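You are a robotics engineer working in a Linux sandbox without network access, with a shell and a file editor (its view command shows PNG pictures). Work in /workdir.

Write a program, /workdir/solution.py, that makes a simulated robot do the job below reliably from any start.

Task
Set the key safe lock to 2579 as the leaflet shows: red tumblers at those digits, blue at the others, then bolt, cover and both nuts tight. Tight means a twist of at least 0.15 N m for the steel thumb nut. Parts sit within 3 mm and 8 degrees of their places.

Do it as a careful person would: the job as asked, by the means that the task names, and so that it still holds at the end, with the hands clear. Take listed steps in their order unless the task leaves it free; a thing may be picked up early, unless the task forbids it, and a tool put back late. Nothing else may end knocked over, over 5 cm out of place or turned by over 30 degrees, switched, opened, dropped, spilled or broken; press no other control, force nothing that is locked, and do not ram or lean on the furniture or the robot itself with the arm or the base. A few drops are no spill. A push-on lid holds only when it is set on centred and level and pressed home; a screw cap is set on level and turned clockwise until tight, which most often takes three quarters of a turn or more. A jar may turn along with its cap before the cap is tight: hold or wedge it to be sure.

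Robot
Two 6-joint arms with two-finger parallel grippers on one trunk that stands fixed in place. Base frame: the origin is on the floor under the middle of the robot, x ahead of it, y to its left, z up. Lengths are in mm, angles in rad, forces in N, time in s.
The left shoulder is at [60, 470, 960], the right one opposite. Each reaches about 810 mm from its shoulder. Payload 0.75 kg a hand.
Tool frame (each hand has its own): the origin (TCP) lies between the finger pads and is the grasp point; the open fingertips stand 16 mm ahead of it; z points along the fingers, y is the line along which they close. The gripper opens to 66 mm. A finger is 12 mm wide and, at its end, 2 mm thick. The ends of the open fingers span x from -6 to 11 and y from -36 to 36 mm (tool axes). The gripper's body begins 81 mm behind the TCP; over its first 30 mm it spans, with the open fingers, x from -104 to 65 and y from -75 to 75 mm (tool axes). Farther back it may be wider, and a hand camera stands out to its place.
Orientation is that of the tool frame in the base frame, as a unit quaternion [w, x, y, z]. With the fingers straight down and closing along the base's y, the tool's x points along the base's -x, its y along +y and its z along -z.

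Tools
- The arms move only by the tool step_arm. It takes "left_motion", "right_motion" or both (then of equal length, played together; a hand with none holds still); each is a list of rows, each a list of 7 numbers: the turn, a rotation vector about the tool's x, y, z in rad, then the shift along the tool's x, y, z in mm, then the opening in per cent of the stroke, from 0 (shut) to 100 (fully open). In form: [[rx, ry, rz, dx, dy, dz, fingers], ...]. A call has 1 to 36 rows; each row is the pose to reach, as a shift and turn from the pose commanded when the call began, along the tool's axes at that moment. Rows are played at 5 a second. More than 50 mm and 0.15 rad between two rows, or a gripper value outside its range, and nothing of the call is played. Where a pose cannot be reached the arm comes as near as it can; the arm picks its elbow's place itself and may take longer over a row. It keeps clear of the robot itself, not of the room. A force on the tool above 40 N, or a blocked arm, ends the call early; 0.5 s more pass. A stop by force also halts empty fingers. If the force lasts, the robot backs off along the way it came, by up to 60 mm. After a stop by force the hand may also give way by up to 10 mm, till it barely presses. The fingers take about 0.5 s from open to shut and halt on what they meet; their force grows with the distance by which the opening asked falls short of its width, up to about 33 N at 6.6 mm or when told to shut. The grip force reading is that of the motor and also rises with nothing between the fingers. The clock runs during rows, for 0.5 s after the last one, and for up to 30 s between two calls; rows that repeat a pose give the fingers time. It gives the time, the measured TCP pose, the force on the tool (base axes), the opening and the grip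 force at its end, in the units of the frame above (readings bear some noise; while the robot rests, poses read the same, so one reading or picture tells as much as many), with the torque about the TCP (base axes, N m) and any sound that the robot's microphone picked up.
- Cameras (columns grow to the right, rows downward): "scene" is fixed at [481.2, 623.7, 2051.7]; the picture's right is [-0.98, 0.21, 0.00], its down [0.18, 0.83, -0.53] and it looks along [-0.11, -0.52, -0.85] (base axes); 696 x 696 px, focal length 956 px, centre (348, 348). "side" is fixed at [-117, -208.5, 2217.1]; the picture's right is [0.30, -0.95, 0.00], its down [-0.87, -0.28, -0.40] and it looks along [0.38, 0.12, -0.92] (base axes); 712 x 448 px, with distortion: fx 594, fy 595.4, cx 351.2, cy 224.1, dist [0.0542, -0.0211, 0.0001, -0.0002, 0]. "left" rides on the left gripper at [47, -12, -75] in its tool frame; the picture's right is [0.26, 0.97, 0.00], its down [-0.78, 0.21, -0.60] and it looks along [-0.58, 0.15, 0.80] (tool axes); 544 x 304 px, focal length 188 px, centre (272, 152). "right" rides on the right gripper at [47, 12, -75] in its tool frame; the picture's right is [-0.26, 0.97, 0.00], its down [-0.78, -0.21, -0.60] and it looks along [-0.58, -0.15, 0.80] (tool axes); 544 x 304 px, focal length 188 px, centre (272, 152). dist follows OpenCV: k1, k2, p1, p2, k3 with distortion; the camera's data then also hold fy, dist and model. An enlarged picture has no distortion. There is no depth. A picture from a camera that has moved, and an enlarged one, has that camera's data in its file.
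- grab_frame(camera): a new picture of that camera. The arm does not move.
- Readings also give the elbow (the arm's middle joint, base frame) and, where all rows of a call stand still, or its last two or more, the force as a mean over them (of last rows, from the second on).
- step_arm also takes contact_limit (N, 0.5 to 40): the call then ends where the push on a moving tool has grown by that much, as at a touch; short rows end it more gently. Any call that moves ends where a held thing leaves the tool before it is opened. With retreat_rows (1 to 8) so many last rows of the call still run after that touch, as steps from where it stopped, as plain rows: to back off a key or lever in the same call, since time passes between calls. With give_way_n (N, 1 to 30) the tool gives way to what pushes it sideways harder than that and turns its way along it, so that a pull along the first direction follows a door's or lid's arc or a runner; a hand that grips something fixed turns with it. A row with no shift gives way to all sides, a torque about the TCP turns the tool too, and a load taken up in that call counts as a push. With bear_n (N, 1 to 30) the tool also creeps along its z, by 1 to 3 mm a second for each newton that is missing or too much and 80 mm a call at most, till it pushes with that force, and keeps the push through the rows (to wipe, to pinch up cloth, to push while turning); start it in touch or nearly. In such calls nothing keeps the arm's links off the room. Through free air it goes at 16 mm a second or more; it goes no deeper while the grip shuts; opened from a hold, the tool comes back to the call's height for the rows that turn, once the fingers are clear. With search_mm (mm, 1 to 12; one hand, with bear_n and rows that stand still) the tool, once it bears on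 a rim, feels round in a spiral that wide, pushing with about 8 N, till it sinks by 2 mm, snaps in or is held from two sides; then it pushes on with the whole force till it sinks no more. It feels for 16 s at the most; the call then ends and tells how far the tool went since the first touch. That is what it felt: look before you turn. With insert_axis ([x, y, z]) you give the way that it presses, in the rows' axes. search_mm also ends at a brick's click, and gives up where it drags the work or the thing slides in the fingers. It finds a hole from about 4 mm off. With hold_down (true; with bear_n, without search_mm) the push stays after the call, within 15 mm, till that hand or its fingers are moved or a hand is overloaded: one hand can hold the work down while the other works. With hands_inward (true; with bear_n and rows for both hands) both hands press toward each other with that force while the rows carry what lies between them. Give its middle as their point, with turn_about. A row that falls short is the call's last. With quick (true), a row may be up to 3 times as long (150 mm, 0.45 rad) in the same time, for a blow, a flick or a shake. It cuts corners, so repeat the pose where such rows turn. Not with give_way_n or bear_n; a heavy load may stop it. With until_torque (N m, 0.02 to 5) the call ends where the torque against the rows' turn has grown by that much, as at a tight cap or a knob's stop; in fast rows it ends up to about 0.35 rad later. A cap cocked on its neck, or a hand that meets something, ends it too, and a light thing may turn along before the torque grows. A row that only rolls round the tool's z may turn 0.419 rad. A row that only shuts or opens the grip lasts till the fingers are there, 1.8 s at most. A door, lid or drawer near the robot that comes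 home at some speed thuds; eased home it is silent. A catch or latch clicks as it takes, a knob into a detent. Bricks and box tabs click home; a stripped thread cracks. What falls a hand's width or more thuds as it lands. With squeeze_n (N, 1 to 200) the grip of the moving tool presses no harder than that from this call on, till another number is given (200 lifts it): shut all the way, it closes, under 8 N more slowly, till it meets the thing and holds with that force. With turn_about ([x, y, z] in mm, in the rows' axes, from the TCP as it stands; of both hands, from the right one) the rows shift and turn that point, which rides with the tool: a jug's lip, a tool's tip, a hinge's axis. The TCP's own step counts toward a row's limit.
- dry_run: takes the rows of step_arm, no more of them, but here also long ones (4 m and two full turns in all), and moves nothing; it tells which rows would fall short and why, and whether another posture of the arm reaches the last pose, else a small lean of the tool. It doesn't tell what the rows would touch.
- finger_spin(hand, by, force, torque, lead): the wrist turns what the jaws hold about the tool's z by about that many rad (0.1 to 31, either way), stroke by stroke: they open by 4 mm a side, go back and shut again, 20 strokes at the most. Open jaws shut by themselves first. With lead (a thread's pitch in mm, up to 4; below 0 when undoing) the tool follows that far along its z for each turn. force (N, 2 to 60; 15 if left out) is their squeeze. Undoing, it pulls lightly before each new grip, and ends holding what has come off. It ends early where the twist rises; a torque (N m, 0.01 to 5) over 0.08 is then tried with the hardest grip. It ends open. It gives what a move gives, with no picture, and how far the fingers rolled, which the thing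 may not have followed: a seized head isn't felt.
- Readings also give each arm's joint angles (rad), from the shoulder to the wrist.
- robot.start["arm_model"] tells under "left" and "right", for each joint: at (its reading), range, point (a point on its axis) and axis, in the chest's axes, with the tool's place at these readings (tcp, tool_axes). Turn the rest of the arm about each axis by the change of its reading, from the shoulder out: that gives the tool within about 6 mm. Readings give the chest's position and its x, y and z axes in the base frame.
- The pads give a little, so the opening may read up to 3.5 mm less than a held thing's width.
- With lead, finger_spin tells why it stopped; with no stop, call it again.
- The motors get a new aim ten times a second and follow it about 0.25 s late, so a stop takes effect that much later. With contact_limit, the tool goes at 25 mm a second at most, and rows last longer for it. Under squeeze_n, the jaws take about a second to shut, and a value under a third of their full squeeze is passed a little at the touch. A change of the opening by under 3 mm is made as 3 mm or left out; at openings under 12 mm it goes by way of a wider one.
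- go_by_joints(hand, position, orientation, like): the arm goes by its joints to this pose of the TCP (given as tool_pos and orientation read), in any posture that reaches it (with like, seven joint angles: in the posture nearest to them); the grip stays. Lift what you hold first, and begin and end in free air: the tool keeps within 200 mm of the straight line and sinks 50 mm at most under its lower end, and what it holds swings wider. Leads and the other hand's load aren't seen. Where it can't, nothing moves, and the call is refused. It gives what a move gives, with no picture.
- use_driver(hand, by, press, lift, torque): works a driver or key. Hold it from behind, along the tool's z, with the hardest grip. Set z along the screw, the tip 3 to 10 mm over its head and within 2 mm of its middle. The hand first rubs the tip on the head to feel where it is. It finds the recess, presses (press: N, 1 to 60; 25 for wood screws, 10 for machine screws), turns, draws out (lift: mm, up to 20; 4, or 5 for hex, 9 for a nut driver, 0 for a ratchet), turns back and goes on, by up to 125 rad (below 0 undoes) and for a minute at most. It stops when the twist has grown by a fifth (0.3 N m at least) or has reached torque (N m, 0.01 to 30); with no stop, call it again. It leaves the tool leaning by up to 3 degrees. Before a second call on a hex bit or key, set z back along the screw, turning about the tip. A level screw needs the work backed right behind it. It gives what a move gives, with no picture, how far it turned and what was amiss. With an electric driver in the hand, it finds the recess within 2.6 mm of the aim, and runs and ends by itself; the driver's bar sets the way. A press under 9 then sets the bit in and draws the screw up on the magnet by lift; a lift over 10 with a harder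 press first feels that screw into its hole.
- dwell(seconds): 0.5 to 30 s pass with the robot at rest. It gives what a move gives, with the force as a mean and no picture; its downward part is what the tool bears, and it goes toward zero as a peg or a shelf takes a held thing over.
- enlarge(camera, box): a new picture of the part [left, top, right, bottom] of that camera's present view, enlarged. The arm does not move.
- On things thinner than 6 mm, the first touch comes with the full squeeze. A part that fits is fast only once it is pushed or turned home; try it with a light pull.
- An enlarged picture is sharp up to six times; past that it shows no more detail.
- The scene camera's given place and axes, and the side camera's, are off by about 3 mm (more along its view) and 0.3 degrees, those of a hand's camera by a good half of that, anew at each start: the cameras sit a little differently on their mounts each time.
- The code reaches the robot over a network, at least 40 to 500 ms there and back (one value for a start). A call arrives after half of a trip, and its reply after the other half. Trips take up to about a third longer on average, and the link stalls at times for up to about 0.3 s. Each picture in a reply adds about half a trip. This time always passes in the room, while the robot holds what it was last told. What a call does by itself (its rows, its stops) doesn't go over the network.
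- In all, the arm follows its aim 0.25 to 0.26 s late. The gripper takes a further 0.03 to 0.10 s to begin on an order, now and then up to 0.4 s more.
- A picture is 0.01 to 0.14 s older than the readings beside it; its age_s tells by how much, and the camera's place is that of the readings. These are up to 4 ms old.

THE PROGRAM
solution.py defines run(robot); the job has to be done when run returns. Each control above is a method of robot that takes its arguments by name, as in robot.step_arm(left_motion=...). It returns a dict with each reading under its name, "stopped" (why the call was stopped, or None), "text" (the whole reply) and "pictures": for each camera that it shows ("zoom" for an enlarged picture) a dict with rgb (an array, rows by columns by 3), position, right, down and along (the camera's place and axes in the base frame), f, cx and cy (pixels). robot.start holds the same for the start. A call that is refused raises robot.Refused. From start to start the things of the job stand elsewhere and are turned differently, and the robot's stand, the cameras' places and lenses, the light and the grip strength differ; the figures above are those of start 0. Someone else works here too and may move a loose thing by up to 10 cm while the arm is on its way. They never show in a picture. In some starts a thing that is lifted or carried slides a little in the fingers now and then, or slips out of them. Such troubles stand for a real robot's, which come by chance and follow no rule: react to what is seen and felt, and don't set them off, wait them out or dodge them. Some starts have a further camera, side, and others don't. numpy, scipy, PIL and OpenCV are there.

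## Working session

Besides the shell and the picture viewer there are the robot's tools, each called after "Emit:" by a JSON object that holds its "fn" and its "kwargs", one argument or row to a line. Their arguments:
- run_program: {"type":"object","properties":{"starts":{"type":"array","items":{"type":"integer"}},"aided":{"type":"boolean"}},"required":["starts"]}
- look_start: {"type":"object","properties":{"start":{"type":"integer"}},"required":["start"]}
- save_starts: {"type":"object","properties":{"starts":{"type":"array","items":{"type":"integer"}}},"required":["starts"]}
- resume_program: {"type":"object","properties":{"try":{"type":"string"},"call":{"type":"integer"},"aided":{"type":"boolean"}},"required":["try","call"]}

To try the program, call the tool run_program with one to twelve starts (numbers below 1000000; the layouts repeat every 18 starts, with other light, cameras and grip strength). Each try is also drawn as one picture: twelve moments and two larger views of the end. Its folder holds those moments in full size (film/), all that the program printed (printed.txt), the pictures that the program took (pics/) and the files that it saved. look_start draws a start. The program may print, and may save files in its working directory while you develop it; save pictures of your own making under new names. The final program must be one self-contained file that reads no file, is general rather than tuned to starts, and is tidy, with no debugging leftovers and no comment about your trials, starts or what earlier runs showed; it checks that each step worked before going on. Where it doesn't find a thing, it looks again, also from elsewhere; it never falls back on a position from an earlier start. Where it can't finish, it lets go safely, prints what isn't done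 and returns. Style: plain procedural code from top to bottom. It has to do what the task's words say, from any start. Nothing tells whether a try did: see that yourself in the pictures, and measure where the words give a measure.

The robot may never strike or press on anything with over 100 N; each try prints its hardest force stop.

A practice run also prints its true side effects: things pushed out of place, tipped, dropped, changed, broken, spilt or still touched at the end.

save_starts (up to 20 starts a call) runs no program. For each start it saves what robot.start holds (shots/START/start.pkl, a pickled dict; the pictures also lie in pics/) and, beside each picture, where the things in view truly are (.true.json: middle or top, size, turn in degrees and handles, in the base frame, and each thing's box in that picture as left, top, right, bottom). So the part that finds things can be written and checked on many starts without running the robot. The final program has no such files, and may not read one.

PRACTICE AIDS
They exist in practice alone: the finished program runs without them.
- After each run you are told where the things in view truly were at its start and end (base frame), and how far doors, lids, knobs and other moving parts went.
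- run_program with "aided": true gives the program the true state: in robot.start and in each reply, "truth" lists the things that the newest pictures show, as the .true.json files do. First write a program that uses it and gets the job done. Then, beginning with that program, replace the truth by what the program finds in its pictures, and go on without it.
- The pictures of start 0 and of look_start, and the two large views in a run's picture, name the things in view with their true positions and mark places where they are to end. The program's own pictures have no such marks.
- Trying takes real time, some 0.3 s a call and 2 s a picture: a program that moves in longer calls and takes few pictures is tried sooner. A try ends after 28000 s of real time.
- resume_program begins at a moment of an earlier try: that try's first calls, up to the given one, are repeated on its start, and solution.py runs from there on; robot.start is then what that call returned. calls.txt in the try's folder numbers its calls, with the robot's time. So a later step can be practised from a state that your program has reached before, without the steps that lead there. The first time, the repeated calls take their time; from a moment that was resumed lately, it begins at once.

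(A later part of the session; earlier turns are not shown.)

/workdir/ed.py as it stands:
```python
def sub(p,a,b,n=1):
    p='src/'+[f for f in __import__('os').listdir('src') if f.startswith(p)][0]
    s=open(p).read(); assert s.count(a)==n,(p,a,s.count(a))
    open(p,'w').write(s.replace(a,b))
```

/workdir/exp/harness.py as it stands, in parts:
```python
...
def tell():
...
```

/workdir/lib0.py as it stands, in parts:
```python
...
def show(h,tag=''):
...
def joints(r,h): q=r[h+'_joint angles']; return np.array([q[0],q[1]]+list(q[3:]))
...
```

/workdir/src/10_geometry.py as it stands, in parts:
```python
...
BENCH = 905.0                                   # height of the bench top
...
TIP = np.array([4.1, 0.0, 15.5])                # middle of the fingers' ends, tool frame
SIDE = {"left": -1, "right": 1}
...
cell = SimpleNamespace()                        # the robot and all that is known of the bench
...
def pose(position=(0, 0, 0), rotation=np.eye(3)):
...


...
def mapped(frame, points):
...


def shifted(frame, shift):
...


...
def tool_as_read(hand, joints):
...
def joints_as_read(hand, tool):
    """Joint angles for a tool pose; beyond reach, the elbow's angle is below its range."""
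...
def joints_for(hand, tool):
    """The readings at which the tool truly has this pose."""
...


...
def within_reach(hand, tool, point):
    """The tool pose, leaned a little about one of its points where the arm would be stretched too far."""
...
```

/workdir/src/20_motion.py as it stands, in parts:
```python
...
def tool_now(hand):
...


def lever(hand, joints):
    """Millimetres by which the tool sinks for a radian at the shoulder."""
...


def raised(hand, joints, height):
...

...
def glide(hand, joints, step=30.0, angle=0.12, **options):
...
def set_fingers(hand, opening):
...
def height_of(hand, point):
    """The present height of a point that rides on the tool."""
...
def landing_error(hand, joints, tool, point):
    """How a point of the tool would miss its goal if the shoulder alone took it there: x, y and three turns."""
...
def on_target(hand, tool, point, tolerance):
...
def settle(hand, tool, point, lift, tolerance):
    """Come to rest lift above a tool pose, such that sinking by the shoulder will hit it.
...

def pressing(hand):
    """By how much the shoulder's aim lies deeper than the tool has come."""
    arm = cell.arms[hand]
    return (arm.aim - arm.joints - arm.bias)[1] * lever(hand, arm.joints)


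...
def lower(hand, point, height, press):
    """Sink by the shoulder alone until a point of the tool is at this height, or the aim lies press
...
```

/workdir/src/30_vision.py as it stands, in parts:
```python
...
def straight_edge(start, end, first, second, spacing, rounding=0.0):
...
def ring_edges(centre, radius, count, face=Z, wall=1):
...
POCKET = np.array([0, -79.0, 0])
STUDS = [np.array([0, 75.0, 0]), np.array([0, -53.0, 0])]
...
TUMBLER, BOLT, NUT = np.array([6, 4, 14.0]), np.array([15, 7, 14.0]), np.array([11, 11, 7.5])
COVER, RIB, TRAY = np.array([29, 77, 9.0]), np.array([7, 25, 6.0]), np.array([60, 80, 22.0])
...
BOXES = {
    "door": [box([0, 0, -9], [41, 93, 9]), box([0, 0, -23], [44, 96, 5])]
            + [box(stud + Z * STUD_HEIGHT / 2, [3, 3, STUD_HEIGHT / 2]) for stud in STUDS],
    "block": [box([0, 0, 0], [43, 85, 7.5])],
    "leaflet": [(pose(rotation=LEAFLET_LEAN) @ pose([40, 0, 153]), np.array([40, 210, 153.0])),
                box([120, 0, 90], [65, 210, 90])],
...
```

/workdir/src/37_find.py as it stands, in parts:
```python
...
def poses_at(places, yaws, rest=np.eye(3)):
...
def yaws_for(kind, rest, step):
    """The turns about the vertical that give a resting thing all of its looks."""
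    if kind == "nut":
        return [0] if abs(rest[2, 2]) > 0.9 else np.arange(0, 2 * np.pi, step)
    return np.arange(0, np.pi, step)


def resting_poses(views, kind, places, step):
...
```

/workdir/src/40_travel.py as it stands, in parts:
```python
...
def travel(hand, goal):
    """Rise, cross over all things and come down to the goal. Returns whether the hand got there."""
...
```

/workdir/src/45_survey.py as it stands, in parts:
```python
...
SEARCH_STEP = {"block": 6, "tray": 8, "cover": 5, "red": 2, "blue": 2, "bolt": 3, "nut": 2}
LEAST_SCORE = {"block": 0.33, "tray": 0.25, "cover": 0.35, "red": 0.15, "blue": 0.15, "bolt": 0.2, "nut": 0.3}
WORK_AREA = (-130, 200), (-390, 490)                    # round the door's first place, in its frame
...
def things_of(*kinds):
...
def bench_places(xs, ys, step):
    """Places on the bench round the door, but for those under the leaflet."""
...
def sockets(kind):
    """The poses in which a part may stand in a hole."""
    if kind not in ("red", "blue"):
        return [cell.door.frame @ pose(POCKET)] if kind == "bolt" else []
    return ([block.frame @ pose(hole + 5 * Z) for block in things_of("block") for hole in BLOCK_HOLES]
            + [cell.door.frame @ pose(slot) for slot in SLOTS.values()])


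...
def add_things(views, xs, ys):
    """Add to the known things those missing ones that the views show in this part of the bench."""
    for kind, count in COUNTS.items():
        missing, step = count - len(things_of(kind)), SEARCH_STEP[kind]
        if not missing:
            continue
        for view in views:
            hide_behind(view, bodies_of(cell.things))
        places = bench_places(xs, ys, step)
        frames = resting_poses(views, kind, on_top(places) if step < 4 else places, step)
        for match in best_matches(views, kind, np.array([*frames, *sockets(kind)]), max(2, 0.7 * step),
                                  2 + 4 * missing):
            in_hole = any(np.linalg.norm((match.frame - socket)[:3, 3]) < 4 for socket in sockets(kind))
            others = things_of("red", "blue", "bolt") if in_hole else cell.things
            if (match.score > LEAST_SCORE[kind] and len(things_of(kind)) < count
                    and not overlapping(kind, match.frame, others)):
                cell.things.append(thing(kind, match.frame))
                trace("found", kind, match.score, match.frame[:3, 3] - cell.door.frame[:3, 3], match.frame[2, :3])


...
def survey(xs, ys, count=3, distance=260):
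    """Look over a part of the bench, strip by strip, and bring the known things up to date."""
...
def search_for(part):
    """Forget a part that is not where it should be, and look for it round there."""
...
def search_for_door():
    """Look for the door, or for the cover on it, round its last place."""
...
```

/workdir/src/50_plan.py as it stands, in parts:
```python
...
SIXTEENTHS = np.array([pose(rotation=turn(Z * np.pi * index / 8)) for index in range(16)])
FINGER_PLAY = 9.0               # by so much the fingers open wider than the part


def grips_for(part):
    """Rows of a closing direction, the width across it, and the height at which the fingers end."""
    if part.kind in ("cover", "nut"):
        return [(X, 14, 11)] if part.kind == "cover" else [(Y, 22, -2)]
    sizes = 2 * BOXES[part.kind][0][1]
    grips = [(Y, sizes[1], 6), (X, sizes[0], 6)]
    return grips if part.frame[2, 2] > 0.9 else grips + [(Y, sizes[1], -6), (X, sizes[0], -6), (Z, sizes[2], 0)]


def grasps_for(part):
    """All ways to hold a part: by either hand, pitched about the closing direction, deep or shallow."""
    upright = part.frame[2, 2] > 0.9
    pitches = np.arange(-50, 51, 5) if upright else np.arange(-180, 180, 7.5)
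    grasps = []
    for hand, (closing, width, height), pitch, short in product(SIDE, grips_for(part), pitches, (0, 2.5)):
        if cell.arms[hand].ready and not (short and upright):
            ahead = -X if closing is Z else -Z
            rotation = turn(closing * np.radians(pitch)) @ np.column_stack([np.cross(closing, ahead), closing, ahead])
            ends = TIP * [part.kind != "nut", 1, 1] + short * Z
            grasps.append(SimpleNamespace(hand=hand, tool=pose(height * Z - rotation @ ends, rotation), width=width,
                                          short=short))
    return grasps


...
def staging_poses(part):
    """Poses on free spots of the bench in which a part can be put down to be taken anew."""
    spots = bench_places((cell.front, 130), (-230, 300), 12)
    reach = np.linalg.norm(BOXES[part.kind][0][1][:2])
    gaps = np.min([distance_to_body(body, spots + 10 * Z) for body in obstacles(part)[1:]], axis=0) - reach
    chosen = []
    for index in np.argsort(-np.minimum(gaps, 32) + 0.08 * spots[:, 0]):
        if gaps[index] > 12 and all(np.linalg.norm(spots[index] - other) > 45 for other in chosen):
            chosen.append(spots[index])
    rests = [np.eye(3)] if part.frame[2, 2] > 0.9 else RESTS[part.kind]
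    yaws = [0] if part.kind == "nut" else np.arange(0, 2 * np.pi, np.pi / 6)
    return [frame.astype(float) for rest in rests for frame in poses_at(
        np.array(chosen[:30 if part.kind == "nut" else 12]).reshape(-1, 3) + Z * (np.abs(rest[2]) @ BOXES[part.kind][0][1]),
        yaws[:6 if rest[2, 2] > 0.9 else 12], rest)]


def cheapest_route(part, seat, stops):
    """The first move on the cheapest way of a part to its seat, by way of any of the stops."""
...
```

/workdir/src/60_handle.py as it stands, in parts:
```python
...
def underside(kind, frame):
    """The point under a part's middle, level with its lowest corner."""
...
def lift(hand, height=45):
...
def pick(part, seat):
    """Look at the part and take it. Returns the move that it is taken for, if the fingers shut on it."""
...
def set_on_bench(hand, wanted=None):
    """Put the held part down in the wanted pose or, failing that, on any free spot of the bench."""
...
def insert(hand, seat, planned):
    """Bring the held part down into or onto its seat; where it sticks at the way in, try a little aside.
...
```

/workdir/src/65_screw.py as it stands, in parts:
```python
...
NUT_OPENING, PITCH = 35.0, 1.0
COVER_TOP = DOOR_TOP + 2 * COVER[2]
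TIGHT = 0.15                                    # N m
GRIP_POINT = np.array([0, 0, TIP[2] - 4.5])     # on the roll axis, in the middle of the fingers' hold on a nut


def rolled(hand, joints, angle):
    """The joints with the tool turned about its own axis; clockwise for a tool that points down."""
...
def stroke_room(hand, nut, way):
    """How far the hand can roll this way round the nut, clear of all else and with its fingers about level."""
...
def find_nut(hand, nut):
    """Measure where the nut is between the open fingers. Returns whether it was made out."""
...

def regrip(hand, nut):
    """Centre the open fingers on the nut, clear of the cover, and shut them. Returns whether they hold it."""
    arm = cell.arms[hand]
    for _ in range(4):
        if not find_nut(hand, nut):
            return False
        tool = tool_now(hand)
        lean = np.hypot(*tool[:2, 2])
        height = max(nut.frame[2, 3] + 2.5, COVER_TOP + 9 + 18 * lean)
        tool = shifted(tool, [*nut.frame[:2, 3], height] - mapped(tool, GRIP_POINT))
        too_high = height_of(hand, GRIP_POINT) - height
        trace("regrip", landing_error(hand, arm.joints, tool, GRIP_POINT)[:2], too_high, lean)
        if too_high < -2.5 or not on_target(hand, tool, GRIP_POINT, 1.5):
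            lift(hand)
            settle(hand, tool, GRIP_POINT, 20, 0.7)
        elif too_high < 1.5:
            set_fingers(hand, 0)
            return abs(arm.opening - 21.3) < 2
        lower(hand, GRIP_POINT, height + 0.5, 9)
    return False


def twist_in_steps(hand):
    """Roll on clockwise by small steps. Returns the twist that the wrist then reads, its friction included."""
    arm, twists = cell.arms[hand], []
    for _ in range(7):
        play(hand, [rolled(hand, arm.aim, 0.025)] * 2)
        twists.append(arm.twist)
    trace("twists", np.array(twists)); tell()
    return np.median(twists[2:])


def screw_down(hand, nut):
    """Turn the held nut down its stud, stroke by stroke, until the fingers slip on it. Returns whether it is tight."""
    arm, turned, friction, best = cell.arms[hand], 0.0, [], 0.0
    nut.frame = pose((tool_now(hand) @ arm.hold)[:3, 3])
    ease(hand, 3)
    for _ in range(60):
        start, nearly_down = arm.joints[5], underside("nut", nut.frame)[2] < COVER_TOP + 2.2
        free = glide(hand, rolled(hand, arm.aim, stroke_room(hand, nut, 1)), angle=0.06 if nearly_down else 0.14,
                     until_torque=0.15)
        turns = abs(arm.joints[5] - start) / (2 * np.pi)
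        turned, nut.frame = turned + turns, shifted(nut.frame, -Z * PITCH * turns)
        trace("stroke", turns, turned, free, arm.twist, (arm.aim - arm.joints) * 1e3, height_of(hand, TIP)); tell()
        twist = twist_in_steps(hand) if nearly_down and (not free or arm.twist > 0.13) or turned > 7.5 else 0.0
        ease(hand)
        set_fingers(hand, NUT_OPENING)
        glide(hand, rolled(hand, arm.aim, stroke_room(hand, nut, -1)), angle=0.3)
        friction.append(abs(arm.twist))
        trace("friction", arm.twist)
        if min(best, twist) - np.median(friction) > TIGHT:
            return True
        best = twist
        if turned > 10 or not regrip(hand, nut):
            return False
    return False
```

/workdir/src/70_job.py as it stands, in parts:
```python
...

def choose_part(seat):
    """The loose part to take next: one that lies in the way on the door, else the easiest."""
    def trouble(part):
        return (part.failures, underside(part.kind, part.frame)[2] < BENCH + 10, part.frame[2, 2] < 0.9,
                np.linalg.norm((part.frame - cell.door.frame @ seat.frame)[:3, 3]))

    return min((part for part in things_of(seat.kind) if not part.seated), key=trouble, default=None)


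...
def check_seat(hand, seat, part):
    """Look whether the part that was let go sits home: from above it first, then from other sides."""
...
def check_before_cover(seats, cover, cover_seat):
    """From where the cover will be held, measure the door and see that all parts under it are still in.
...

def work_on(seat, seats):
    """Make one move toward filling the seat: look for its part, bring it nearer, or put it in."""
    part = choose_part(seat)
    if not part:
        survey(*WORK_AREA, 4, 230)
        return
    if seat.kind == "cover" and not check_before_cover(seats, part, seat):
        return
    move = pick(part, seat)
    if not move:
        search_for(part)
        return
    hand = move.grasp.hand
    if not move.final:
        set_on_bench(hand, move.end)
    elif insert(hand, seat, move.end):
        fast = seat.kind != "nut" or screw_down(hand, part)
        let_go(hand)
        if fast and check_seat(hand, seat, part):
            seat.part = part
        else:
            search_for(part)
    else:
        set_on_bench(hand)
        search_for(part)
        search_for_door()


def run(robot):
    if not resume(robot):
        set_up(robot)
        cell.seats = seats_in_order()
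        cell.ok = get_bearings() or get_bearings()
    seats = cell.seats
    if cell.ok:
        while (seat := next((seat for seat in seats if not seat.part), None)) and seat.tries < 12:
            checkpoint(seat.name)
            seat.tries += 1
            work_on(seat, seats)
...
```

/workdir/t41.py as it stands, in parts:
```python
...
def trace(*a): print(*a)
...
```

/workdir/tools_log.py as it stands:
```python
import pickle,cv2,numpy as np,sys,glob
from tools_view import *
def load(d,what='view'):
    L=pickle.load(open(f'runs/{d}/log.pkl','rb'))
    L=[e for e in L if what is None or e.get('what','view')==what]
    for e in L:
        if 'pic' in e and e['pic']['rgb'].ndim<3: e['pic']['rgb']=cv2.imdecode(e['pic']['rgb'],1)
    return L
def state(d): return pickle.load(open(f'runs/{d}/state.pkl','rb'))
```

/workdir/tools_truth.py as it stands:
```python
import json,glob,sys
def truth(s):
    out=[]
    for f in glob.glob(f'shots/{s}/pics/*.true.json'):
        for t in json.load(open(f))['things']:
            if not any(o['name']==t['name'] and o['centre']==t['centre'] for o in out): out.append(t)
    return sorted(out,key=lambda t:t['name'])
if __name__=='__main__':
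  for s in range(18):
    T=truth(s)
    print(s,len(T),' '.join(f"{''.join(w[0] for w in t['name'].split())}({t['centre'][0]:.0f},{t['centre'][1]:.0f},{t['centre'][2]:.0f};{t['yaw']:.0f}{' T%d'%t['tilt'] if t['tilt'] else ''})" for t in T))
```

View /workdir/v/a.png

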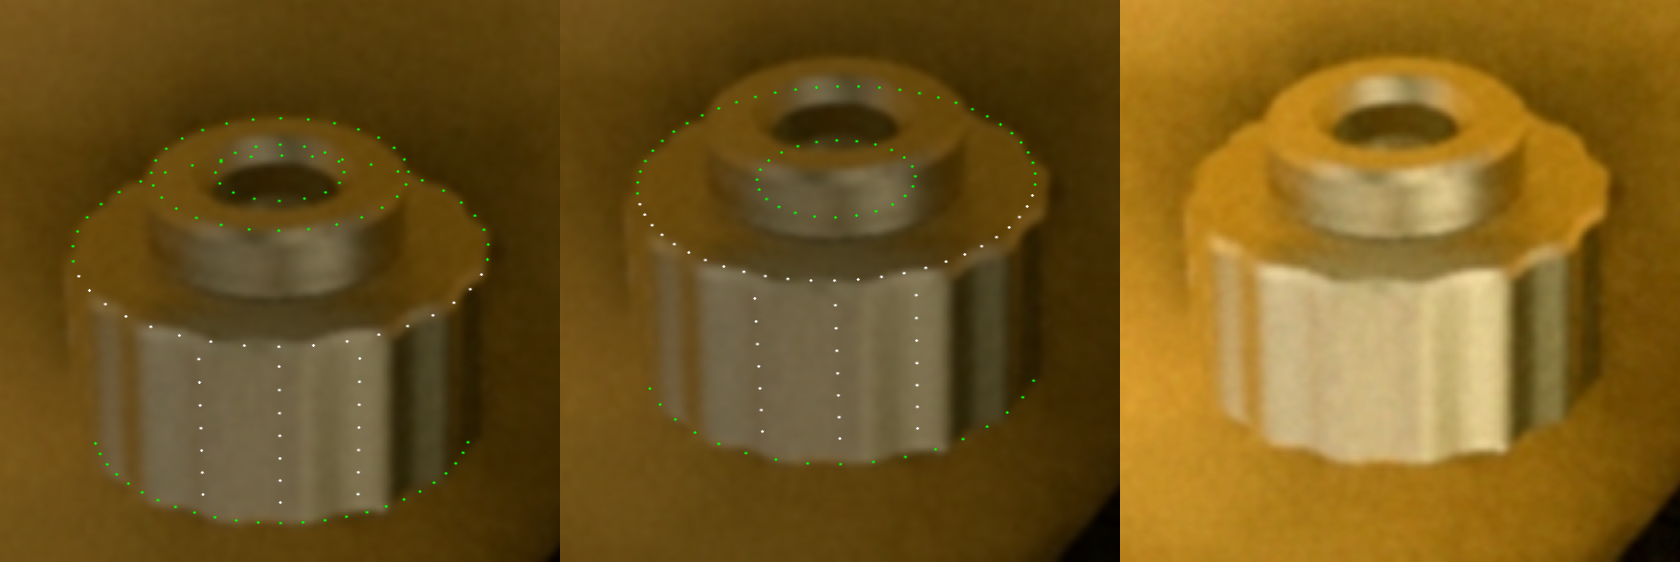

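```bash
cd /workdir; python - <<'E'
from ed import sub
sub('30','''    """The ridges on a nut's side. Their short normals let them count only where they face the camera well."""
    outs = ring_edges(0 * Z, 1, 16)[:, :3]
    return np.vstack([straight_edge(10.8 * out - 3.3 * Z, 10.8 * out + 7.5 * Z, 0.14 * out, 0.14 * out, 1.5)
                      for out in outs])''','''    """The ridges on a nut's side. They count only where they face the camera well, and only by direction."""
    return np.array([[*(10.8 * out + height * Z), *Z, *(0.14 * out), *(0.14 * out), 0, 0.01]
                     for out in ring_edges(0 * Z, 1, 16)[:, :3] for height in np.linspace(-2, 6, 7)])''')
sub('30','ring_edges(-7.5 * Z, 3.4, 16, -Z, 0)','ring_edges(-7.5 * Z, 3.8, 16, -Z, 0)')
E
python t41.py | tail -40
```

```text
[805, 808, 811, 815, 817, 907, 909, 913, 915, 921, 924, 926, 930, 932, 936, 939, 941, 945, 948, 950, 955, 957, 960, 963, 966, 970, 973, 975, 979, 981, 985, 988, 990, 994, 997, 999, 1004, 1006, 1009, 1012, 1015, 1019, 1022, 1024, 1028, 1030, 1034, 1037, 1039, 1043, 1046, 1048, 1053, 1055, 1058, 1061, 1064]
[808, 811, 815, 817] 59245 1.9
  0.57 0.91 [ -42.51 -139.88   -5.68] [0. 0. 1.] False
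  0.39 0.78 [ -42.51 -140.25   -2.5 ] [-0.  0. -1.] False
  0.17 0.78 [ 2.31  0.15 -4.19] [ 0. -0.  1.] False
  0.15 0.88 [ 0.67 -0.53 -0.12] [0.81 0.58 0.  ] False
  0.13 0.72 [ 2.18  0.03 -4.03] [-0.  0. -1.] False
  0.09 0.89 [ 3.86  2.11 -0.39] [-0.81 -0.58 -0.  ] False
  0.04 0.49 [-112.2  -152.88    0.2 ] [-1.    0.01  0.  ] False
  0.04 0.26 [-113.54 -169.5    -0.14] [ 0.99 -0.14 -0.  ] False
  0.03 0.65 [ -44.2  -134.     -0.58] [ 0.37  0.93 -0.  ] False
  -0.03 0.41 [-116.51 -153.64    0.  ] [ 0.97 -0.26 -0.  ] False
[921, 924, 926, 930, 932, 936, 939, 941, 945, 948, 950, 955, 957, 960, 963, 966] 155058 13.9
  0.19 0.75 [ 1.43 -0.52 -4.01] [-0. -0.  1.] False
  0.19 0.75 [ 2.58 -1.83 -3.64] [ 0. -0. -1.] False
  0.18 0.80 [ 0.46  0.11 -0.62] [ 0.8   0.59 -0.  ] False
  0.13 0.74 [ 13.72 199.96  45.29] [-0.01  1.    0.  ] False
  0.12 0.74 [ 13.26 195.84  45.19] [-0.17 -0.99  0.  ] False
  0.12 0.71 [ 13.78 199.34  42.52] [ 0. -0.  1.] False
  0.11 0.81 [ 3.7   1.33 -0.82] [-0.81 -0.58  0.  ] False
  0.10 0.59 [114.81 -44.21   0.47] [1. 0. 0.] True
  0.09 0.64 [ 12.21 200.63  46.31] [ 0.31 -0.95  0.  ] False
  -0.03 0.55 [103.19 497.18  -0.04] [ 0.22 -0.98 -0.  ] True
[970, 973, 975, 979, 981, 985, 988, 990, 994, 997, 999, 1004, 1006, 1009, 1012, 1015] 152330 16.2
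  0.18 0.75 [ 2.27 -0.44 -3.8 ] [ 0. -0.  1.] False
  0.18 0.82 [ 0.76 -0.19 -0.5 ] [ 0.81  0.59 -0.  ] False
  0.18 0.73 [ 0.62  0.07 -2.87] [-0.  0. -1.] False
  0.12 0.69 [ 13.84 198.34  46.05] [-0.1   0.99  0.  ] False
  0.11 0.57 [114.86 -44.5    0.12] [ 1. -0.  0.] True
  0.10 0.65 [ 12.54 200.43  46.45] [ 0.31 -0.95  0.  ] False
  0.09 0.69 [ 13.42 199.32  42.17] [-0. -0.  1.] False
  0.09 0.74 [ 13.75 195.77  44.71] [-0.19 -0.98 -0.  ] False
  0.04 0.56 [ 54.4  102.65  28.36] [ 1.   -0.01  0.  ] False
  -0.12 0.57 [ 121.73 -241.9    -0.13] [ 0.07  1.   -0.  ] True
0.18 0.71 0.67 112.53145694604024 [ 1.04 -0.59 -0.89] [0.84 0.54 0.  ] [0.64]
0.16 0.61 0.68 113.09245563418128 [ 0.92 -0.65 -0.62] [0.84 0.54 0.  ] [0.64]
0.11 0.44 0.43 70.98204201310881 [ 5.34  1.94 -4.18] [-0. -0. -1.] [0.57]
0.10 0.45 0.66 109.84090723771584 [ 0.93 -0.66 -0.62] [0.84 0.54 0.  ] [0.64]
0.09 0.72 0.72 89.40652106896832 [ 3.94  1.2  -0.25] [-0.83 -0.56  0.  ] [0.5]
0.05 0.45 0.47 56.537073791728034 [ 3.16  0.64 -3.93] [-0.  0.  1.] [0.63]
```

```bash
cd /workdir; cat > t43.py <<'E'
from dev import *
for d in ['020_start%d'%s for s in (24,28,29,30,31,33,40,41)]:
    A=load(d,None); calls=[e for e in A if e['what']=='call']
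    rec=[]
    for e,nx in zip(calls,calls[1:]):
        if e['name']!='step_arm': continue
        h='left' if 'left_motion' in e['args'] else 'right'
        r=e['reply']; aim=nx['aims'][h]; a0=e['aims'][h]
        w,x,y,z=r[h+'_orientation']; T=pose(r[h+'_tool_pos'],Rotation.from_quat([x,y,z,w]).as_matrix()); j=joints_as_read(h,T)
        only=np.abs(np.delete(aim-a0,1)).max()<1e-9
        rec.append((e['n'],h,only,(aim-a0)[1]*lever(h,j),T[2,3],tool_as_read(h,aim)[2,3]-T[2,3],(j-aim)[1]*lever(h,j),aim[2],lever(h,j)))
    for h in SIDE:
        for lo,hi in ((0,.7),(.7,3)):
            dn=np.array([b[5:7] for a,b in zip(rec,rec[1:]) if b[1]==h==a[1] and b[2] and b[3]>1 and b[4]<a[4]-.6*b[3] and lo<b[7]<hi])
            up=np.array([b[5:7] for b in rec if b[1]==h and b[2] and b[3]<-40 and lo<b[7]<hi])
            if len(dn)>3 and len(up): print(d,h,'elbow',lo,'down n',len(dn),'cart',np.percentile(dn[:,0],[0,10,50,90,100]).round(1),'sh',np.percentile(dn[:,1],[0,10,50,90,100]).round(1),'up',np.percentile(up[:,0],[0,50,100]).round(1))
E
python t43.py
```

```text
020_start24 left elbow 0.7 down n 30 cart [-7.2 -6.3 -4.7 -3.7 -3.3] sh [-9.  -8.1 -6.4 -5.3 -4.2] up [ 7.2 15.7 17.8]
020_start24 right elbow 0 down n 7 cart [-4.3 -3.9 -2.3  0.4  1.3] sh [1.1 1.4 2.2 3.9 4.9] up [21.1 22.1 23.2]
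020_start24 right elbow 0.7 down n 127 cart [-8.  -6.  -4.2 -2.6 -1. ] sh [-7.7 -5.5 -3.4 -1.4  3. ] up [ 3.9 13.8 21.1]
020_start28 left elbow 0.7 down n 18 cart [-8.3 -7.6 -5.4 -3.8 -3.5] sh [-8.6 -7.7 -6.3 -4.1 -3.2] up [ 8.3 13.4 21.6]
020_start28 right elbow 0.7 down n 115 cart [-11.1  -5.4  -3.4  -1.6  -0.3] sh [-9.7 -5.2 -2.9 -0.6  4.2] up [ 2.9 11.1 23.7]
020_start29 left elbow 0.7 down n 8 cart [-7.7 -7.3 -6.7 -4.2 -4.1] sh [-8.3 -7.9 -7.2 -4.8 -4.6] up [13.6 15.5 17.4]
020_start29 right elbow 0 down n 6 cart [-4.  -3.5 -1.9 -0.5 -0.2] sh [-4.2 -3.3 -1.  -0.4 -0.2] up [21.9 22.1 23.7]
020_start29 right elbow 0.7 down n 124 cart [-7.1 -6.1 -3.9 -1.4 -0.1] sh [-8.4 -6.8 -4.5 -2.8 -0.7] up [ 1.8 11.3 19.3]
020_start30 left elbow 0.7 down n 26 cart [-7.  -6.3 -5.1 -2.8 -1.5] sh [-7.7 -7.3 -5.7 -4.4 -3. ] up [ 9.7 14.2 18.7]
020_start30 right elbow 0 down n 4 cart [-1.8 -1.5 -0.9 -0.6 -0.5] sh [-7.2 -7.1 -6.7 -4.8 -4. ] up [22.7 22.7 22.7]
020_start30 right elbow 0.7 down n 110 cart [-6.9 -5.5 -3.5 -1.9  0.3] sh [-9.2 -6.9 -4.9 -2.3  0.6] up [ 4.5 11.9 23.6]
020_start31 left elbow 0.7 down n 41 cart [-8.2 -7.4 -5.7 -4.  -2.6] sh [-7.  -6.  -2.8 -0.   3.6] up [ 9.5 18.9 23.1]
020_start31 right elbow 0 down n 32 cart [-8.5 -6.8 -4.4  0.4 13.1] sh [-7.3 -6.4 -2.6  2.9 16. ] up [ 9.3 18.6 23.3]
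020_start31 right elbow 0.7 down n 104 cart [-11.3  -6.4  -5.1  -3.5  -0.9] sh [-9.7 -6.9 -5.2 -2.1  0.1] up [ 7.1 11.6 20.4]
020_start33 left elbow 0.7 down n 14 cart [-2.8 -1.8  0.6  2.3  3.1] sh [-3.1 -3.  -0.6  6.6  7.2] up [19.3 24.8 31.3]
020_start33 right elbow 0 down n 4 cart [-1.3 -0.8  0.4  0.5  0.5] sh [-1.7 -1.   2.   3.5  3.7] up [23. 23. 23.]
020_start33 right elbow 0.7 down n 133 cart [-6.1 -4.7 -3.1 -1.1  1.4] sh [-6.9 -5.3 -3.1 -0.7  3.1] up [ 4.4 10.8 21.8]
020_start40 left elbow 0 down n 12 cart [-6.3 -6.2 -3.9 -0.7  0.5] sh [-1.2 -0.1  3.4  8.4  9.8] up [18.6 21.6 23.4]
020_start40 left elbow 0.7 down n 51 cart [-6.2 -4.7 -3.4 -1.7  0.3] sh [-4.8 -3.9 -1.   2.4  5.2] up [ 6.6 15.9 22.9]
020_start40 right elbow 0 down n 16 cart [-7.1 -6.6 -3.8 -1.   0.1] sh [-5.9 -4.7 -1.5  2.4  2.9] up [20.3 21.1 24.9]
020_start40 right elbow 0.7 down n 77 cart [-10.   -7.8  -6.1  -4.3  -3.4] sh [-9.7 -7.6 -6.3 -3.5 -1.5] up [ 6.3 16.8 23.1]
020_start41 left elbow 0 down n 29 cart [-6.7 -5.5 -2.1  4.4  5.8] sh [-13.6 -12.   -5.3  -1.9   3.1] up [19.3 26.2 30.8]
020_start41 left elbow 0.7 down n 67 cart [-7.2 -5.5  0.5  5.3  9. ] sh [-11.   -6.4  -4.6  -1.8   1.1] up [ 8.2 24.2 29.5]
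020_start41 right elbow 0 down n 16 cart [-2.1 -1.1  1.4  4.4  8.6] sh [-3.3 -2.5  4.5 10.8 12.4] up [24.8 28.3 33. ]
020_start41 right elbow 0.7 down n 47 cart [-3.8 -2.9 -0.7  1.6  2.5] sh [-4.8 -3.1 -1.3  4.3 11. ] up [12.  21.6 30.4]
```

```bash
cd /workdir; for s in 24 28 29 30 33; do echo == $s; grep -E "stroke|twists|friction|!!|home .* nut|truth" runs/020_start$s/trace.txt | cut -c1-150 | sed -e 's/\[ *-\?[0-9.]* \+-\?[0-9.]* \+-\?[0-9.]* \+-\?[0-9.]* \+-\?[0-9.]* \+-\?[0-9.]* *\]//' -e 's/step_arm stopped in//' | grep -B14 "home" | grep -v "^--" | cut -c1-125; done | head -120
```

```text
== 24
[860 1752s]     truth [(' nut', 374.0, -69.0, 959.0, 62.0), ('door', 374.0, -144.0, 934.0, -90.0)]
[862 1757s] friction 0.0
[865 1761s] !!  row 4 (right hand): the torque grew by the amount asked; the commanded pose is now the measured one []
[865 1761s] stroke 0.02 5.92 False -0.16  957.62
[867 1761s]     truth [(' nut', 374.0, -70.0, 959.0, 62.0), ('door', 374.0, -145.0, 934.0, -90.0)]
[874 1770s] twists [0.18 0.31 0.33 0.4  0.41 0.43 0.43]
[876 1770s]     truth [(' nut', 374.0, -70.0, 959.0, 58.0), ('door', 374.0, -145.0, 934.0, -90.0)]
[878 1774s] friction 0.01
[881 1778s] !!  row 5 (right hand): the torque grew by the amount asked; the commanded pose is now the measured one []
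[881 1778s] stroke 0.03 5.95 False -0.14  957.2
[883 1778s]     truth [(' nut', 374.0, -70.0, 959.0, 58.0), ('door', 374.0, -145.0, 934.0, -90.0)]
[890 1788s] twists [0.28 0.33 0.38 0.44 0.47 0.46 0.36]
[892 1788s]     truth [(' nut', 374.0, -70.0, 959.0, 56.0), ('door', 374.0, -145.0, 934.0, -90.0)]
[894 1791s] friction -0.02
[899 1796s] home left nut 0.81 94.7  [0.91]
[1007 2026s]     truth [(' nut', 374.0, -198.0, 959.0, -116.0), (' nut', 374.0, -70.0, 959.0, 56.0), ('door', 374.0, -145.0, 
[1009 2034s] friction -0.01
[1013 2043s] !!  row 7 (right hand): the torque grew by the amount asked; the commanded pose is now the measured one []
[1013 2043s] stroke 0.23 5.96 False -0.12  957.0
[1015 2043s]     truth [(' nut', 374.0, -198.0, 959.0, 159.0), (' nut', 374.0, -70.0, 959.0, 56.0), ('door', 374.0, -145.0, 9
[1022 2052s] twists [0.28 0.32 0.36 0.37 0.36 0.36 0.32]
[1024 2052s]     truth [(' nut', 374.0, -198.0, 959.0, 156.0), (' nut', 374.0, -70.0, 959.0, 56.0), ('door', 374.0, -145.0, 9
[1026 2056s] friction -0.03
[1029 2061s] !!  row 4 (right hand): the torque grew by the amount asked; the commanded pose is now the measured one []
[1029 2061s] stroke 0.03 5.99 False -0.19  956.36
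[1031 2061s]     truth [(' nut', 374.0, -198.0, 959.0, 156.0), (' nut', 374.0, -70.0, 959.0, 56.0), ('door', 374.0, -145.0, 9
[1038 2070s] twists [0.23 0.31 0.34 0.37 0.38 0.4  0.4 ]
[1040 2070s]     truth [(' nut', 374.0, -198.0, 959.0, 154.0), (' nut', 374.0, -70.0, 959.0, 56.0), ('door', 374.0, -145.0, 9
[1042 2074s] friction -0.03
[1047 2079s] home right nut 0.84 97.1  [0.91]
== 28
[801 1516s]     truth [(' nut', 375.0, -120.0, 959.0, 92.0), ('door', 374.0, -195.0, 934.0, -90.0)]
[803 1522s] friction 0.01
[806 1528s] !!  row 8 (right hand): the torque grew by the amount asked; the commanded pose is now the measured one []
[806 1528s] stroke 0.06 6.08 False -0.12  958.63
[808 1528s]     truth [(' nut', 375.0, -120.0, 959.0, 79.0), ('door', 374.0, -195.0, 934.0, -90.0)]
[815 1536s] twists [0.13 0.22 0.28 0.27 0.27 0.33 0.32]
[817 1536s]     truth [(' nut', 375.0, -120.0, 959.0, 74.0), ('door', 374.0, -195.0, 934.0, -91.0)]
[819 1540s] friction 0.0
[822 1543s] !!  row 3 (right hand): the torque grew by the amount asked; the commanded pose is now the measured one []
[822 1543s] stroke 0.0 6.09 False -0.13  958.7
[824 1543s]     truth [(' nut', 375.0, -120.0, 959.0, 70.0), ('door', 374.0, -195.0, 934.0, -90.0)]
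[831 1552s] twists [0.26 0.41 0.47 0.49 0.47 0.46 0.47]
[833 1552s]     truth [(' nut', 375.0, -120.0, 959.0, 67.0), ('door', 374.0, -195.0, 934.0, -91.0)]
[835 1555s] friction -0.0
[840 1560s] home left nut 0.79 91.18  [0.91]
[978 1799s]     truth [(' nut', 374.0, -247.0, 959.0, 139.0), (' nut', 375.0, -119.0, 959.0, 67.0), ('door', 375.0, -194.0, 9
[980 1804s] friction 0.0
[983 1810s] !!  row 13 (right hand): the torque grew by the amount asked; the commanded pose is now the measured one []
[983 1810s] stroke 0.1 5.96 False -0.25  958.17
[985 1810s]     truth [(' nut', 374.0, -247.0, 959.0, 102.0), (' nut', 375.0, -119.0, 959.0, 67.0), ('door', 375.0, -194.0, 9
[992 1818s] twists [0.09 0.34 0.38 0.37 0.36 0.32 0.28]
[994 1818s]     truth [(' nut', 374.0, -247.0, 959.0, 99.0), (' nut', 375.0, -119.0, 959.0, 67.0), ('door', 375.0, -194.0, 93
[996 1822s] friction -0.02
[999 1825s] !!  row 3 (right hand): the torque grew by the amount asked; the commanded pose is now the measured one []
[999 1825s] stroke 0.0 5.96 False -0.17  958.29
[1001 1825s]     truth [(' nut', 374.0, -247.0, 959.0, 97.0), (' nut', 375.0, -119.0, 959.0, 67.0), ('door', 375.0, -194.0, 9
[1008 1834s] twists [0.23 0.41 0.36 0.37 0.35 0.37 0.33]
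[1010 1834s]     truth [(' nut', 374.0, -247.0, 959.0, 96.0), (' nut', 375.0, -119.0, 959.0, 67.0), ('door', 375.0, -194.0, 9
[1012 1837s] friction -0.02
[1017 1842s] home right nut 0.88 101.18  [0.91]
== 29
[692 1170s]     truth [(' nut', 373.0, -120.0, 959.0, -146.0), ('door', 373.0, -195.0, 934.0, -90.0)]
[694 1176s] friction -0.03
[698 1187s] !!  row 18 (right hand): the torque grew by the amount asked; the commanded pose is now the measured one []
[698 1187s] stroke 0.33 5.93 False -0.07  957.15
[700 1187s]     truth [(' nut', 374.0, -120.0, 959.0, 92.0), ('door', 374.0, -195.0, 934.0, -90.0)]
[707 1195s] twists [0.21 0.32 0.33 0.37 0.42 0.38 0.43]
[709 1195s]     truth [(' nut', 374.0, -120.0, 959.0, 85.0), ('door', 374.0, -195.0, 934.0, -90.0)]
[711 1198s] friction 0.01
[726 1219s] !!  row 4 (right hand): the torque grew by the amount asked; the commanded pose is now the measured one []
[726 1219s] stroke 0.03 5.96 False -0.02  955.4
[728 1219s]     truth [(' nut', 374.0, -120.0, 959.0, 85.0), ('door', 374.0, -195.0, 934.0, -90.0)]
[735 1227s] twists [0.2  0.27 0.3  0.35 0.37 0.34 0.41]
[737 1227s]     truth [(' nut', 374.0, -120.0, 959.0, 84.0), ('door', 374.0, -195.0, 934.0, -90.0)]
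[739 1229s] friction -0.06
[744 1234s] home left nut 0.85 98.86  [0.91]
[832 1401s]     truth [(' nut', 374.0, -247.0, 959.0, -123.0), (' nut', 374.0, -119.0, 959.0, 85.0), ('door', 374.0, -194.0, 
[834 1407s] friction -0.01
[838 1418s] !!  row 14 (right hand): the torque grew by the amount asked; the commanded pose is now the measured one []
[838 1418s] stroke 0.29 6.05 False -0.11  959.14
[840 1418s]     truth [(' nut', 374.0, -247.0, 959.0, 129.0), (' nut', 374.0, -119.0, 959.0, 85.0), ('door', 374.0, -194.0, 9
[847 1425s] twists [0.29 0.36 0.39 0.43 0.41 0.37 0.38]
[849 1425s]     truth [(' nut', 374.0, -247.0, 959.0, 124.0), (' nut', 374.0, -119.0, 959.0, 85.0), ('door', 374.0, -194.0, 9
[851 1429s] friction -0.01
[854 1432s] !!  row 3 (right hand): the torque grew by the amount asked; the commanded pose is now the measured one []
[854 1432s] stroke 0.0 6.05 False -0.1  959.19
[856 1432s]     truth [(' nut', 374.0, -247.0, 959.0, 122.0), (' nut', 374.0, -119.0, 959.0, 85.0), ('door', 374.0, -194.0, 9
[863 1440s] twists [0.22 0.44 0.48 0.51 0.46 0.44 0.42]
[865 1440s]     truth [(' nut', 374.0, -247.0, 959.0, 120.0), (' nut', 374.0, -119.0, 959.0, 84.0), ('door', 374.0, -194.0, 9
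[867 1442s] friction 0.02
[872 1446s] home right nut 0.81 93.5  [0.91]
== 30
[777 1403s]     truth [(' nut', 374.0, -121.0, 959.0, -112.0), ('door', 373.0, -196.0, 934.0, -90.0)]
[779 1409s] friction -0.01
[783 1421s] !!  row 16 (right hand): the torque grew by the amount asked; the commanded pose is now the measured one []
[783 1421s] stroke 0.31 5.91 False -0.09  957.89
[785 1421s]     truth [(' nut', 374.0, -121.0, 959.0, 132.0), ('door', 373.0, -196.0, 934.0, -90.0)]
[792 1428s] twists [0.11 0.33 0.32 0.37 0.34 0.34 0.3 ]
[794 1428s]     truth [(' nut', 374.0, -121.0, 959.0, 129.0), ('door', 374.0, -196.0, 934.0, -90.0)]
[796 1431s] friction -0.03
[807 1445s] !!  row 4 (right hand): the torque grew by the amount asked; the commanded pose is now the measured one []
[807 1445s] stroke 0.01 5.93 False -0.22  956.8
[809 1445s]     truth [(' nut', 374.0, -121.0, 959.0, 129.0), ('door', 374.0, -196.0, 934.0, -90.0)]
[816 1452s] twists [0.09 0.3  0.31 0.38 0.42 0.38 0.4 ]
[818 1452s]     truth [(' nut', 374.0, -121.0, 959.0, 127.0), ('door', 373.0, -196.0, 934.0, -90.0)]
[820 1454s] friction -0.01
[825 1459s] home left nut 0.89 103.65  [0.91]
[937 1656s]     truth [(' nut', 374.0, -248.0, 959.0, 57.0), (' nut', 374.0, -120.0, 959.0, 127.0), ('door', 374.0, -195.0, 9
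[939 1662s] friction -0.0
[943 1670s] !!  row 7 (right hand): the torque grew by the amount asked; the commanded pose is now the measured one []
[943 1670s] stroke 0.23 5.99 False -0.08  959.32
[945 1670s]     truth [(' nut', 374.0, -248.0, 959.0, -28.0), (' nut', 374.0, -120.0, 959.0, 127.0), ('door', 374.0, -195.0, 
[952 1677s] twists [0.18 0.35 0.41 0.4  0.3  0.39 0.33]
[954 1677s]     truth [(' nut', 374.0, -248.0, 959.0, -32.0), (' nut', 374.0, -120.0, 959.0, 127.0), ('door', 374.0, -195.0, 
[956 1681s] friction 0.01
[959 1684s] !!  row 4 (right hand): the torque grew by the amount asked; the commanded pose is now the measured one []
[959 1684s] stroke 0.03 6.02 False -0.14  958.93
[961 1684s]     truth [(' nut', 374.0, -249.0, 959.0, -32.0), (' nut', 374.0, -121.0, 959.0, 127.0), ('door', 374.0, -196.0, 
```

```bash
cd /workdir; python - <<'E'
from ed import sub
import re
sub('20','''def pressing(hand):
    """By how much the shoulder's aim lies deeper than the tool has come."""
    arm = cell.arms[hand]
    return (arm.aim - arm.joints - arm.bias)[1] * lever(hand, arm.joints)
''','''def trailing(hand):
    """By how much the tool's aim lies deeper than the tool has come."""
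    arm = cell.arms[hand]
    return (tool_as_read(hand, arm.joints) - tool_as_read(hand, arm.aim))[2, 3]


def pressing(hand):
    """How hard the tool presses down, in millimetres of lag that both the tool and the shoulder show."""
    arm = cell.arms[hand]
    return min(trailing(hand), (arm.aim - arm.joints - arm.bias)[1] * lever(hand, arm.joints))
''')
s=open('src/65_screw.py').read()
a=s.index('def regrip'); b=s.index('def twist_in_steps'); c=s.index('def screw_down')
s=s[:a]+'''def hover(hand):
    """Aim a little above the tool, so that the shoulder's friction holds it at its height."""
    arm = cell.arms[hand]
    glide(hand, raised(hand, arm.aim, trailing(hand) + 0.016 * lever(hand, arm.joints)))


def regrip(hand, nut):
    """Centre the open fingers on the nut, clear of the cover, and shut them. Returns whether they hold it."""
    arm = cell.arms[hand]
    for _ in range(8):
        if not find_nut(hand, nut):
            return False
        tool = tool_now(hand)
        lowest = COVER_TOP + 6.5 + 18 * np.hypot(*tool[:2, 2])
        height = max(nut.frame[2, 3] + 2.5, lowest + 2.5)
        tool = within_reach(hand, shifted(tool, [*nut.frame[:2, 3], height] - mapped(tool, GRIP_POINT)), GRIP_POINT)
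        trace("regrip", landing_error(hand, arm.joints, tool, GRIP_POINT)[:2], height_of(hand, GRIP_POINT) - height, np.hypot(*tool[:2, 2]))
        if height_of(hand, GRIP_POINT) < max(lowest, height - 5) or not on_target(hand, tool, GRIP_POINT, 1.5):
            lift(hand)
            settle(hand, tool, GRIP_POINT, 20, 0.7)
        elif height_of(hand, GRIP_POINT) < height + 2:
            set_fingers(hand, 0)
            return abs(arm.opening - 21.3) < 2
        if on_target(hand, tool, GRIP_POINT, 2.5):
            lower(hand, GRIP_POINT, height + 1, 12)
            hover(hand)
    return False


'''+s[b:c]+'''def screw_down(hand, nut):
    """Turn the nut down its stud, stroke by stroke, until the fingers slip on it. Returns whether it is tight."""
    arm, turned, friction, before = cell.arms[hand], 0.0, [], 0.0
    for _ in range(100):
        if turned > 10 or arm.grip and not regrip(hand, nut):
            break
        start, nearly_down = arm.joints[5], turned > 5 or underside("nut", nut.frame)[2] < COVER_TOP + 3.5
        goal = rolled(hand, raised(hand, arm.aim, trailing(hand)), stroke_room(hand, nut, 1))
        free = glide(hand, goal, angle=0.06 if nearly_down else 0.14, until_torque=TIGHT)
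        turns = abs(arm.joints[5] - start) / (2 * np.pi)
        turned, nut.frame = turned + turns, shifted(nut.frame, -Z * PITCH * turns)
        trace("stroke", turns, turned, free, arm.twist, trailing(hand), height_of(hand, TIP)); tell()
        twist = twist_in_steps(hand) if nearly_down and (not free or arm.twist > TIGHT) or turned > 7.5 else 0.0
        hover(hand)
        set_fingers(hand, NUT_OPENING)
        glide(hand, rolled(hand, arm.aim, stroke_room(hand, nut, -1)), angle=0.3)
        friction.append(abs(arm.twist))
        trace("friction", arm.twist)
        if min(before, twist) - np.median(friction) > TIGHT * (1.45 if turned < 7.5 else 1.05):
            return True
        before = twist
    return False


def reach_for_nut(nut, seat):
    """Bring an open hand over a nut that is on its stud. Returns the hand, if it finds the nut there."""
    move = cheapest_route(nut, seat, [])
    if not move:
        return None
    hand = move.grasp.hand
    if not travel(hand, raised(hand, joints_for(hand, move.end @ move.grasp.tool), 35)):
        return None
    set_fingers(hand, NUT_OPENING)
    return hand if find_nut(hand, nut) else None
'''
open('src/65_screw.py','w').write(s)

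sub('45','''    if kind not in ("red", "blue"):
        return [cell.door.frame @ pose(POCKET)] if kind == "bolt" else []
''','''    if kind == "nut":
        return [cell.door.frame @ pose(stud + (2 * COVER[2] + NUT[2] + rise) * Z) for stud in STUDS for rise in (1, 5)]
    if kind not in ("red", "blue"):
        return [cell.door.frame @ pose(POCKET)] if kind == "bolt" else []
''')
sub('45','"""The poses in which a part may stand in a hole."""','"""The poses in which a part may stand in a hole or sit on a stud."""')
sub('45','others = things_of("red", "blue", "bolt") if in_hole','others = things_of(*PEGS, "nut") if in_hole')
sub('45','"bolt": 0.2, "nut": 0.3}','"bolt": 0.2, "nut": 0.14}')

sub('50','''    if part.kind in ("cover", "nut"):
        return [(X, 14, 11)] if part.kind == "cover" else [(Y, 22, -2)]''','''    if part.kind in ("cover", "nut"):
        return [(X, 14, 11)] if part.kind == "cover" else [(Y, 22, 2.5)]''')
sub('50','''"""Rows of a closing direction, the width across it, and the height at which the fingers end."""''','''"""Rows of a closing direction, the width across it, and the height at which the part is held."""''')
sub('50','''            ends = TIP * [part.kind != "nut", 1, 1] + short * Z
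            grasps.append(SimpleNamespace(hand=hand, tool=pose(height * Z - rotation @ ends, rotation), width=width,
                                          short=short))''','''            tool = pose(height * Z - rotation @ (point + short * Z), rotation)
            grasps.append(SimpleNamespace(hand=hand, tool=tool, width=width, short=short))''')
sub('50','''    grasps = []
''','''    point, grasps = TIP if part.kind != "nut" else GRIP_POINT if upright else GRIP_POINT + TIP * X, []
''')
sub('50','''FINGER_PLAY = 9.0               # by so much the fingers open wider than the part
''','''FINGER_PLAY = 9.0                               # by so much the fingers open wider than the part
GRIP_POINT = np.array([0, 0, TIP[2] - 4.5])     # on the roll axis, in the middle of the fingers' hold on a nut
''')
sub('65','''GRIP_POINT = np.array([0, 0, TIP[2] - 4.5])     # on the roll axis, in the middle of the fingers' hold on a nut
''','')
sub('50','''    yaws = [0] if part.kind == "nut" else np.arange(0, 2 * np.pi, np.pi / 6)
    return [frame.astype(float) for rest in rests for frame in poses_at(
        np.array(chosen[:30 if part.kind == "nut" else 12]).reshape(-1, 3) + Z * (np.abs(rest[2]) @ BOXES[part.kind][0][1]),
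        yaws[:6 if rest[2, 2] > 0.9 else 12], rest)]''','''    frames = []
    for rest in rests:
        yaws = np.arange(12 if abs(rest[2, 2]) < 0.9 else 1 if part.kind == "nut" else 6) * np.pi / 6
        places = np.reshape(chosen[:30 if len(yaws) == 1 else 12], (-1, 3)) + Z * (np.abs(rest[2]) @ half)
        frames += list(poses_at(places, yaws, rest).astype(float))
    return frames''')
sub('50','''    spots = bench_places((cell.front, 130), (-230, 300), 12)
    reach = np.linalg.norm(BOXES[part.kind][0][1][:2])
''','''    spots, half = bench_places((cell.front, 130), (-230, 300), 12), BOXES[part.kind][0][1]
    reach = np.linalg.norm(half[:2])
''')

sub('70','''def choose_part(seat):
    """The loose part to take next: one that lies in the way on the door, else the easiest."""
    def trouble(part):
        return (part.failures, underside(part.kind, part.frame)[2] < BENCH + 10, part.frame[2, 2] < 0.9,
                np.linalg.norm((part.frame - cell.door.frame @ seat.frame)[:3, 3]))
''','''def distance_to_seat(part, seat):
    return np.linalg.norm((part.frame - cell.door.frame @ seat.frame)[:2, 3])


def choose_part(seat):
    """The part to work on next: one that is at the seat or lies in the way on the door, else the easiest."""
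    def trouble(part):
        return (distance_to_seat(part, seat) > 5, part.failures, underside(part.kind, part.frame)[2] < BENCH + 10,
                part.frame[2, 2] < 0.9, distance_to_seat(part, seat))
''')
s=open('src/70_job.py').read()
a=s.index('def work_on'); b=s.index('def run(')
s=s[:a]+'''def finish_seat(hand, seat, part):
    """Screw the part tight if it is a nut, lift the hand off it and check that it sits home."""
    fast = seat.kind != "nut" or screw_down(hand, part)
    set_fingers(hand, max(cell.arms[hand].grip, cell.arms[hand].width + FINGER_PLAY - 2))
    lift(hand)
    if fast and check_seat(hand, seat, part):
        seat.part = part
    elif fast:
        search_for(part)


def work_on(seat, seats):
    """Make one move toward filling the seat: look for its part, bring it nearer, put it in or tighten it."""
    part = choose_part(seat)
    if not part:
        survey(*WORK_AREA, 4, 230)
    elif seat.kind == "nut" and distance_to_seat(part, seat) < 5:
        hand = reach_for_nut(part, seat)
        if hand:
            finish_seat(hand, seat, part)
        else:
            search_for(part)
            search_for_door()
    elif seat.kind != "cover" or check_before_cover(seats, part, seat):
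        move_part(part, seat)


def move_part(part, seat):
    move = pick(part, seat)
    if not move:
        search_for(part)
        return
    hand = move.grasp.hand
    if not move.final:
        set_on_bench(hand, move.end)
    elif insert(hand, seat, move.end):
        hand_over(hand)
        finish_seat(hand, seat, part)
    else:
        set_on_bench(hand)
        search_for(part)
        search_for_door()


'''+s[b:]
open('src/70_job.py','w').write(s)
E
grep -n "let_go" src/*.py
```

```text
src/60_handle.py:116:def let_go(hand):
src/60_handle.py:136:            let_go(hand)
src/60_handle.py:193:    let_go(hand)
```

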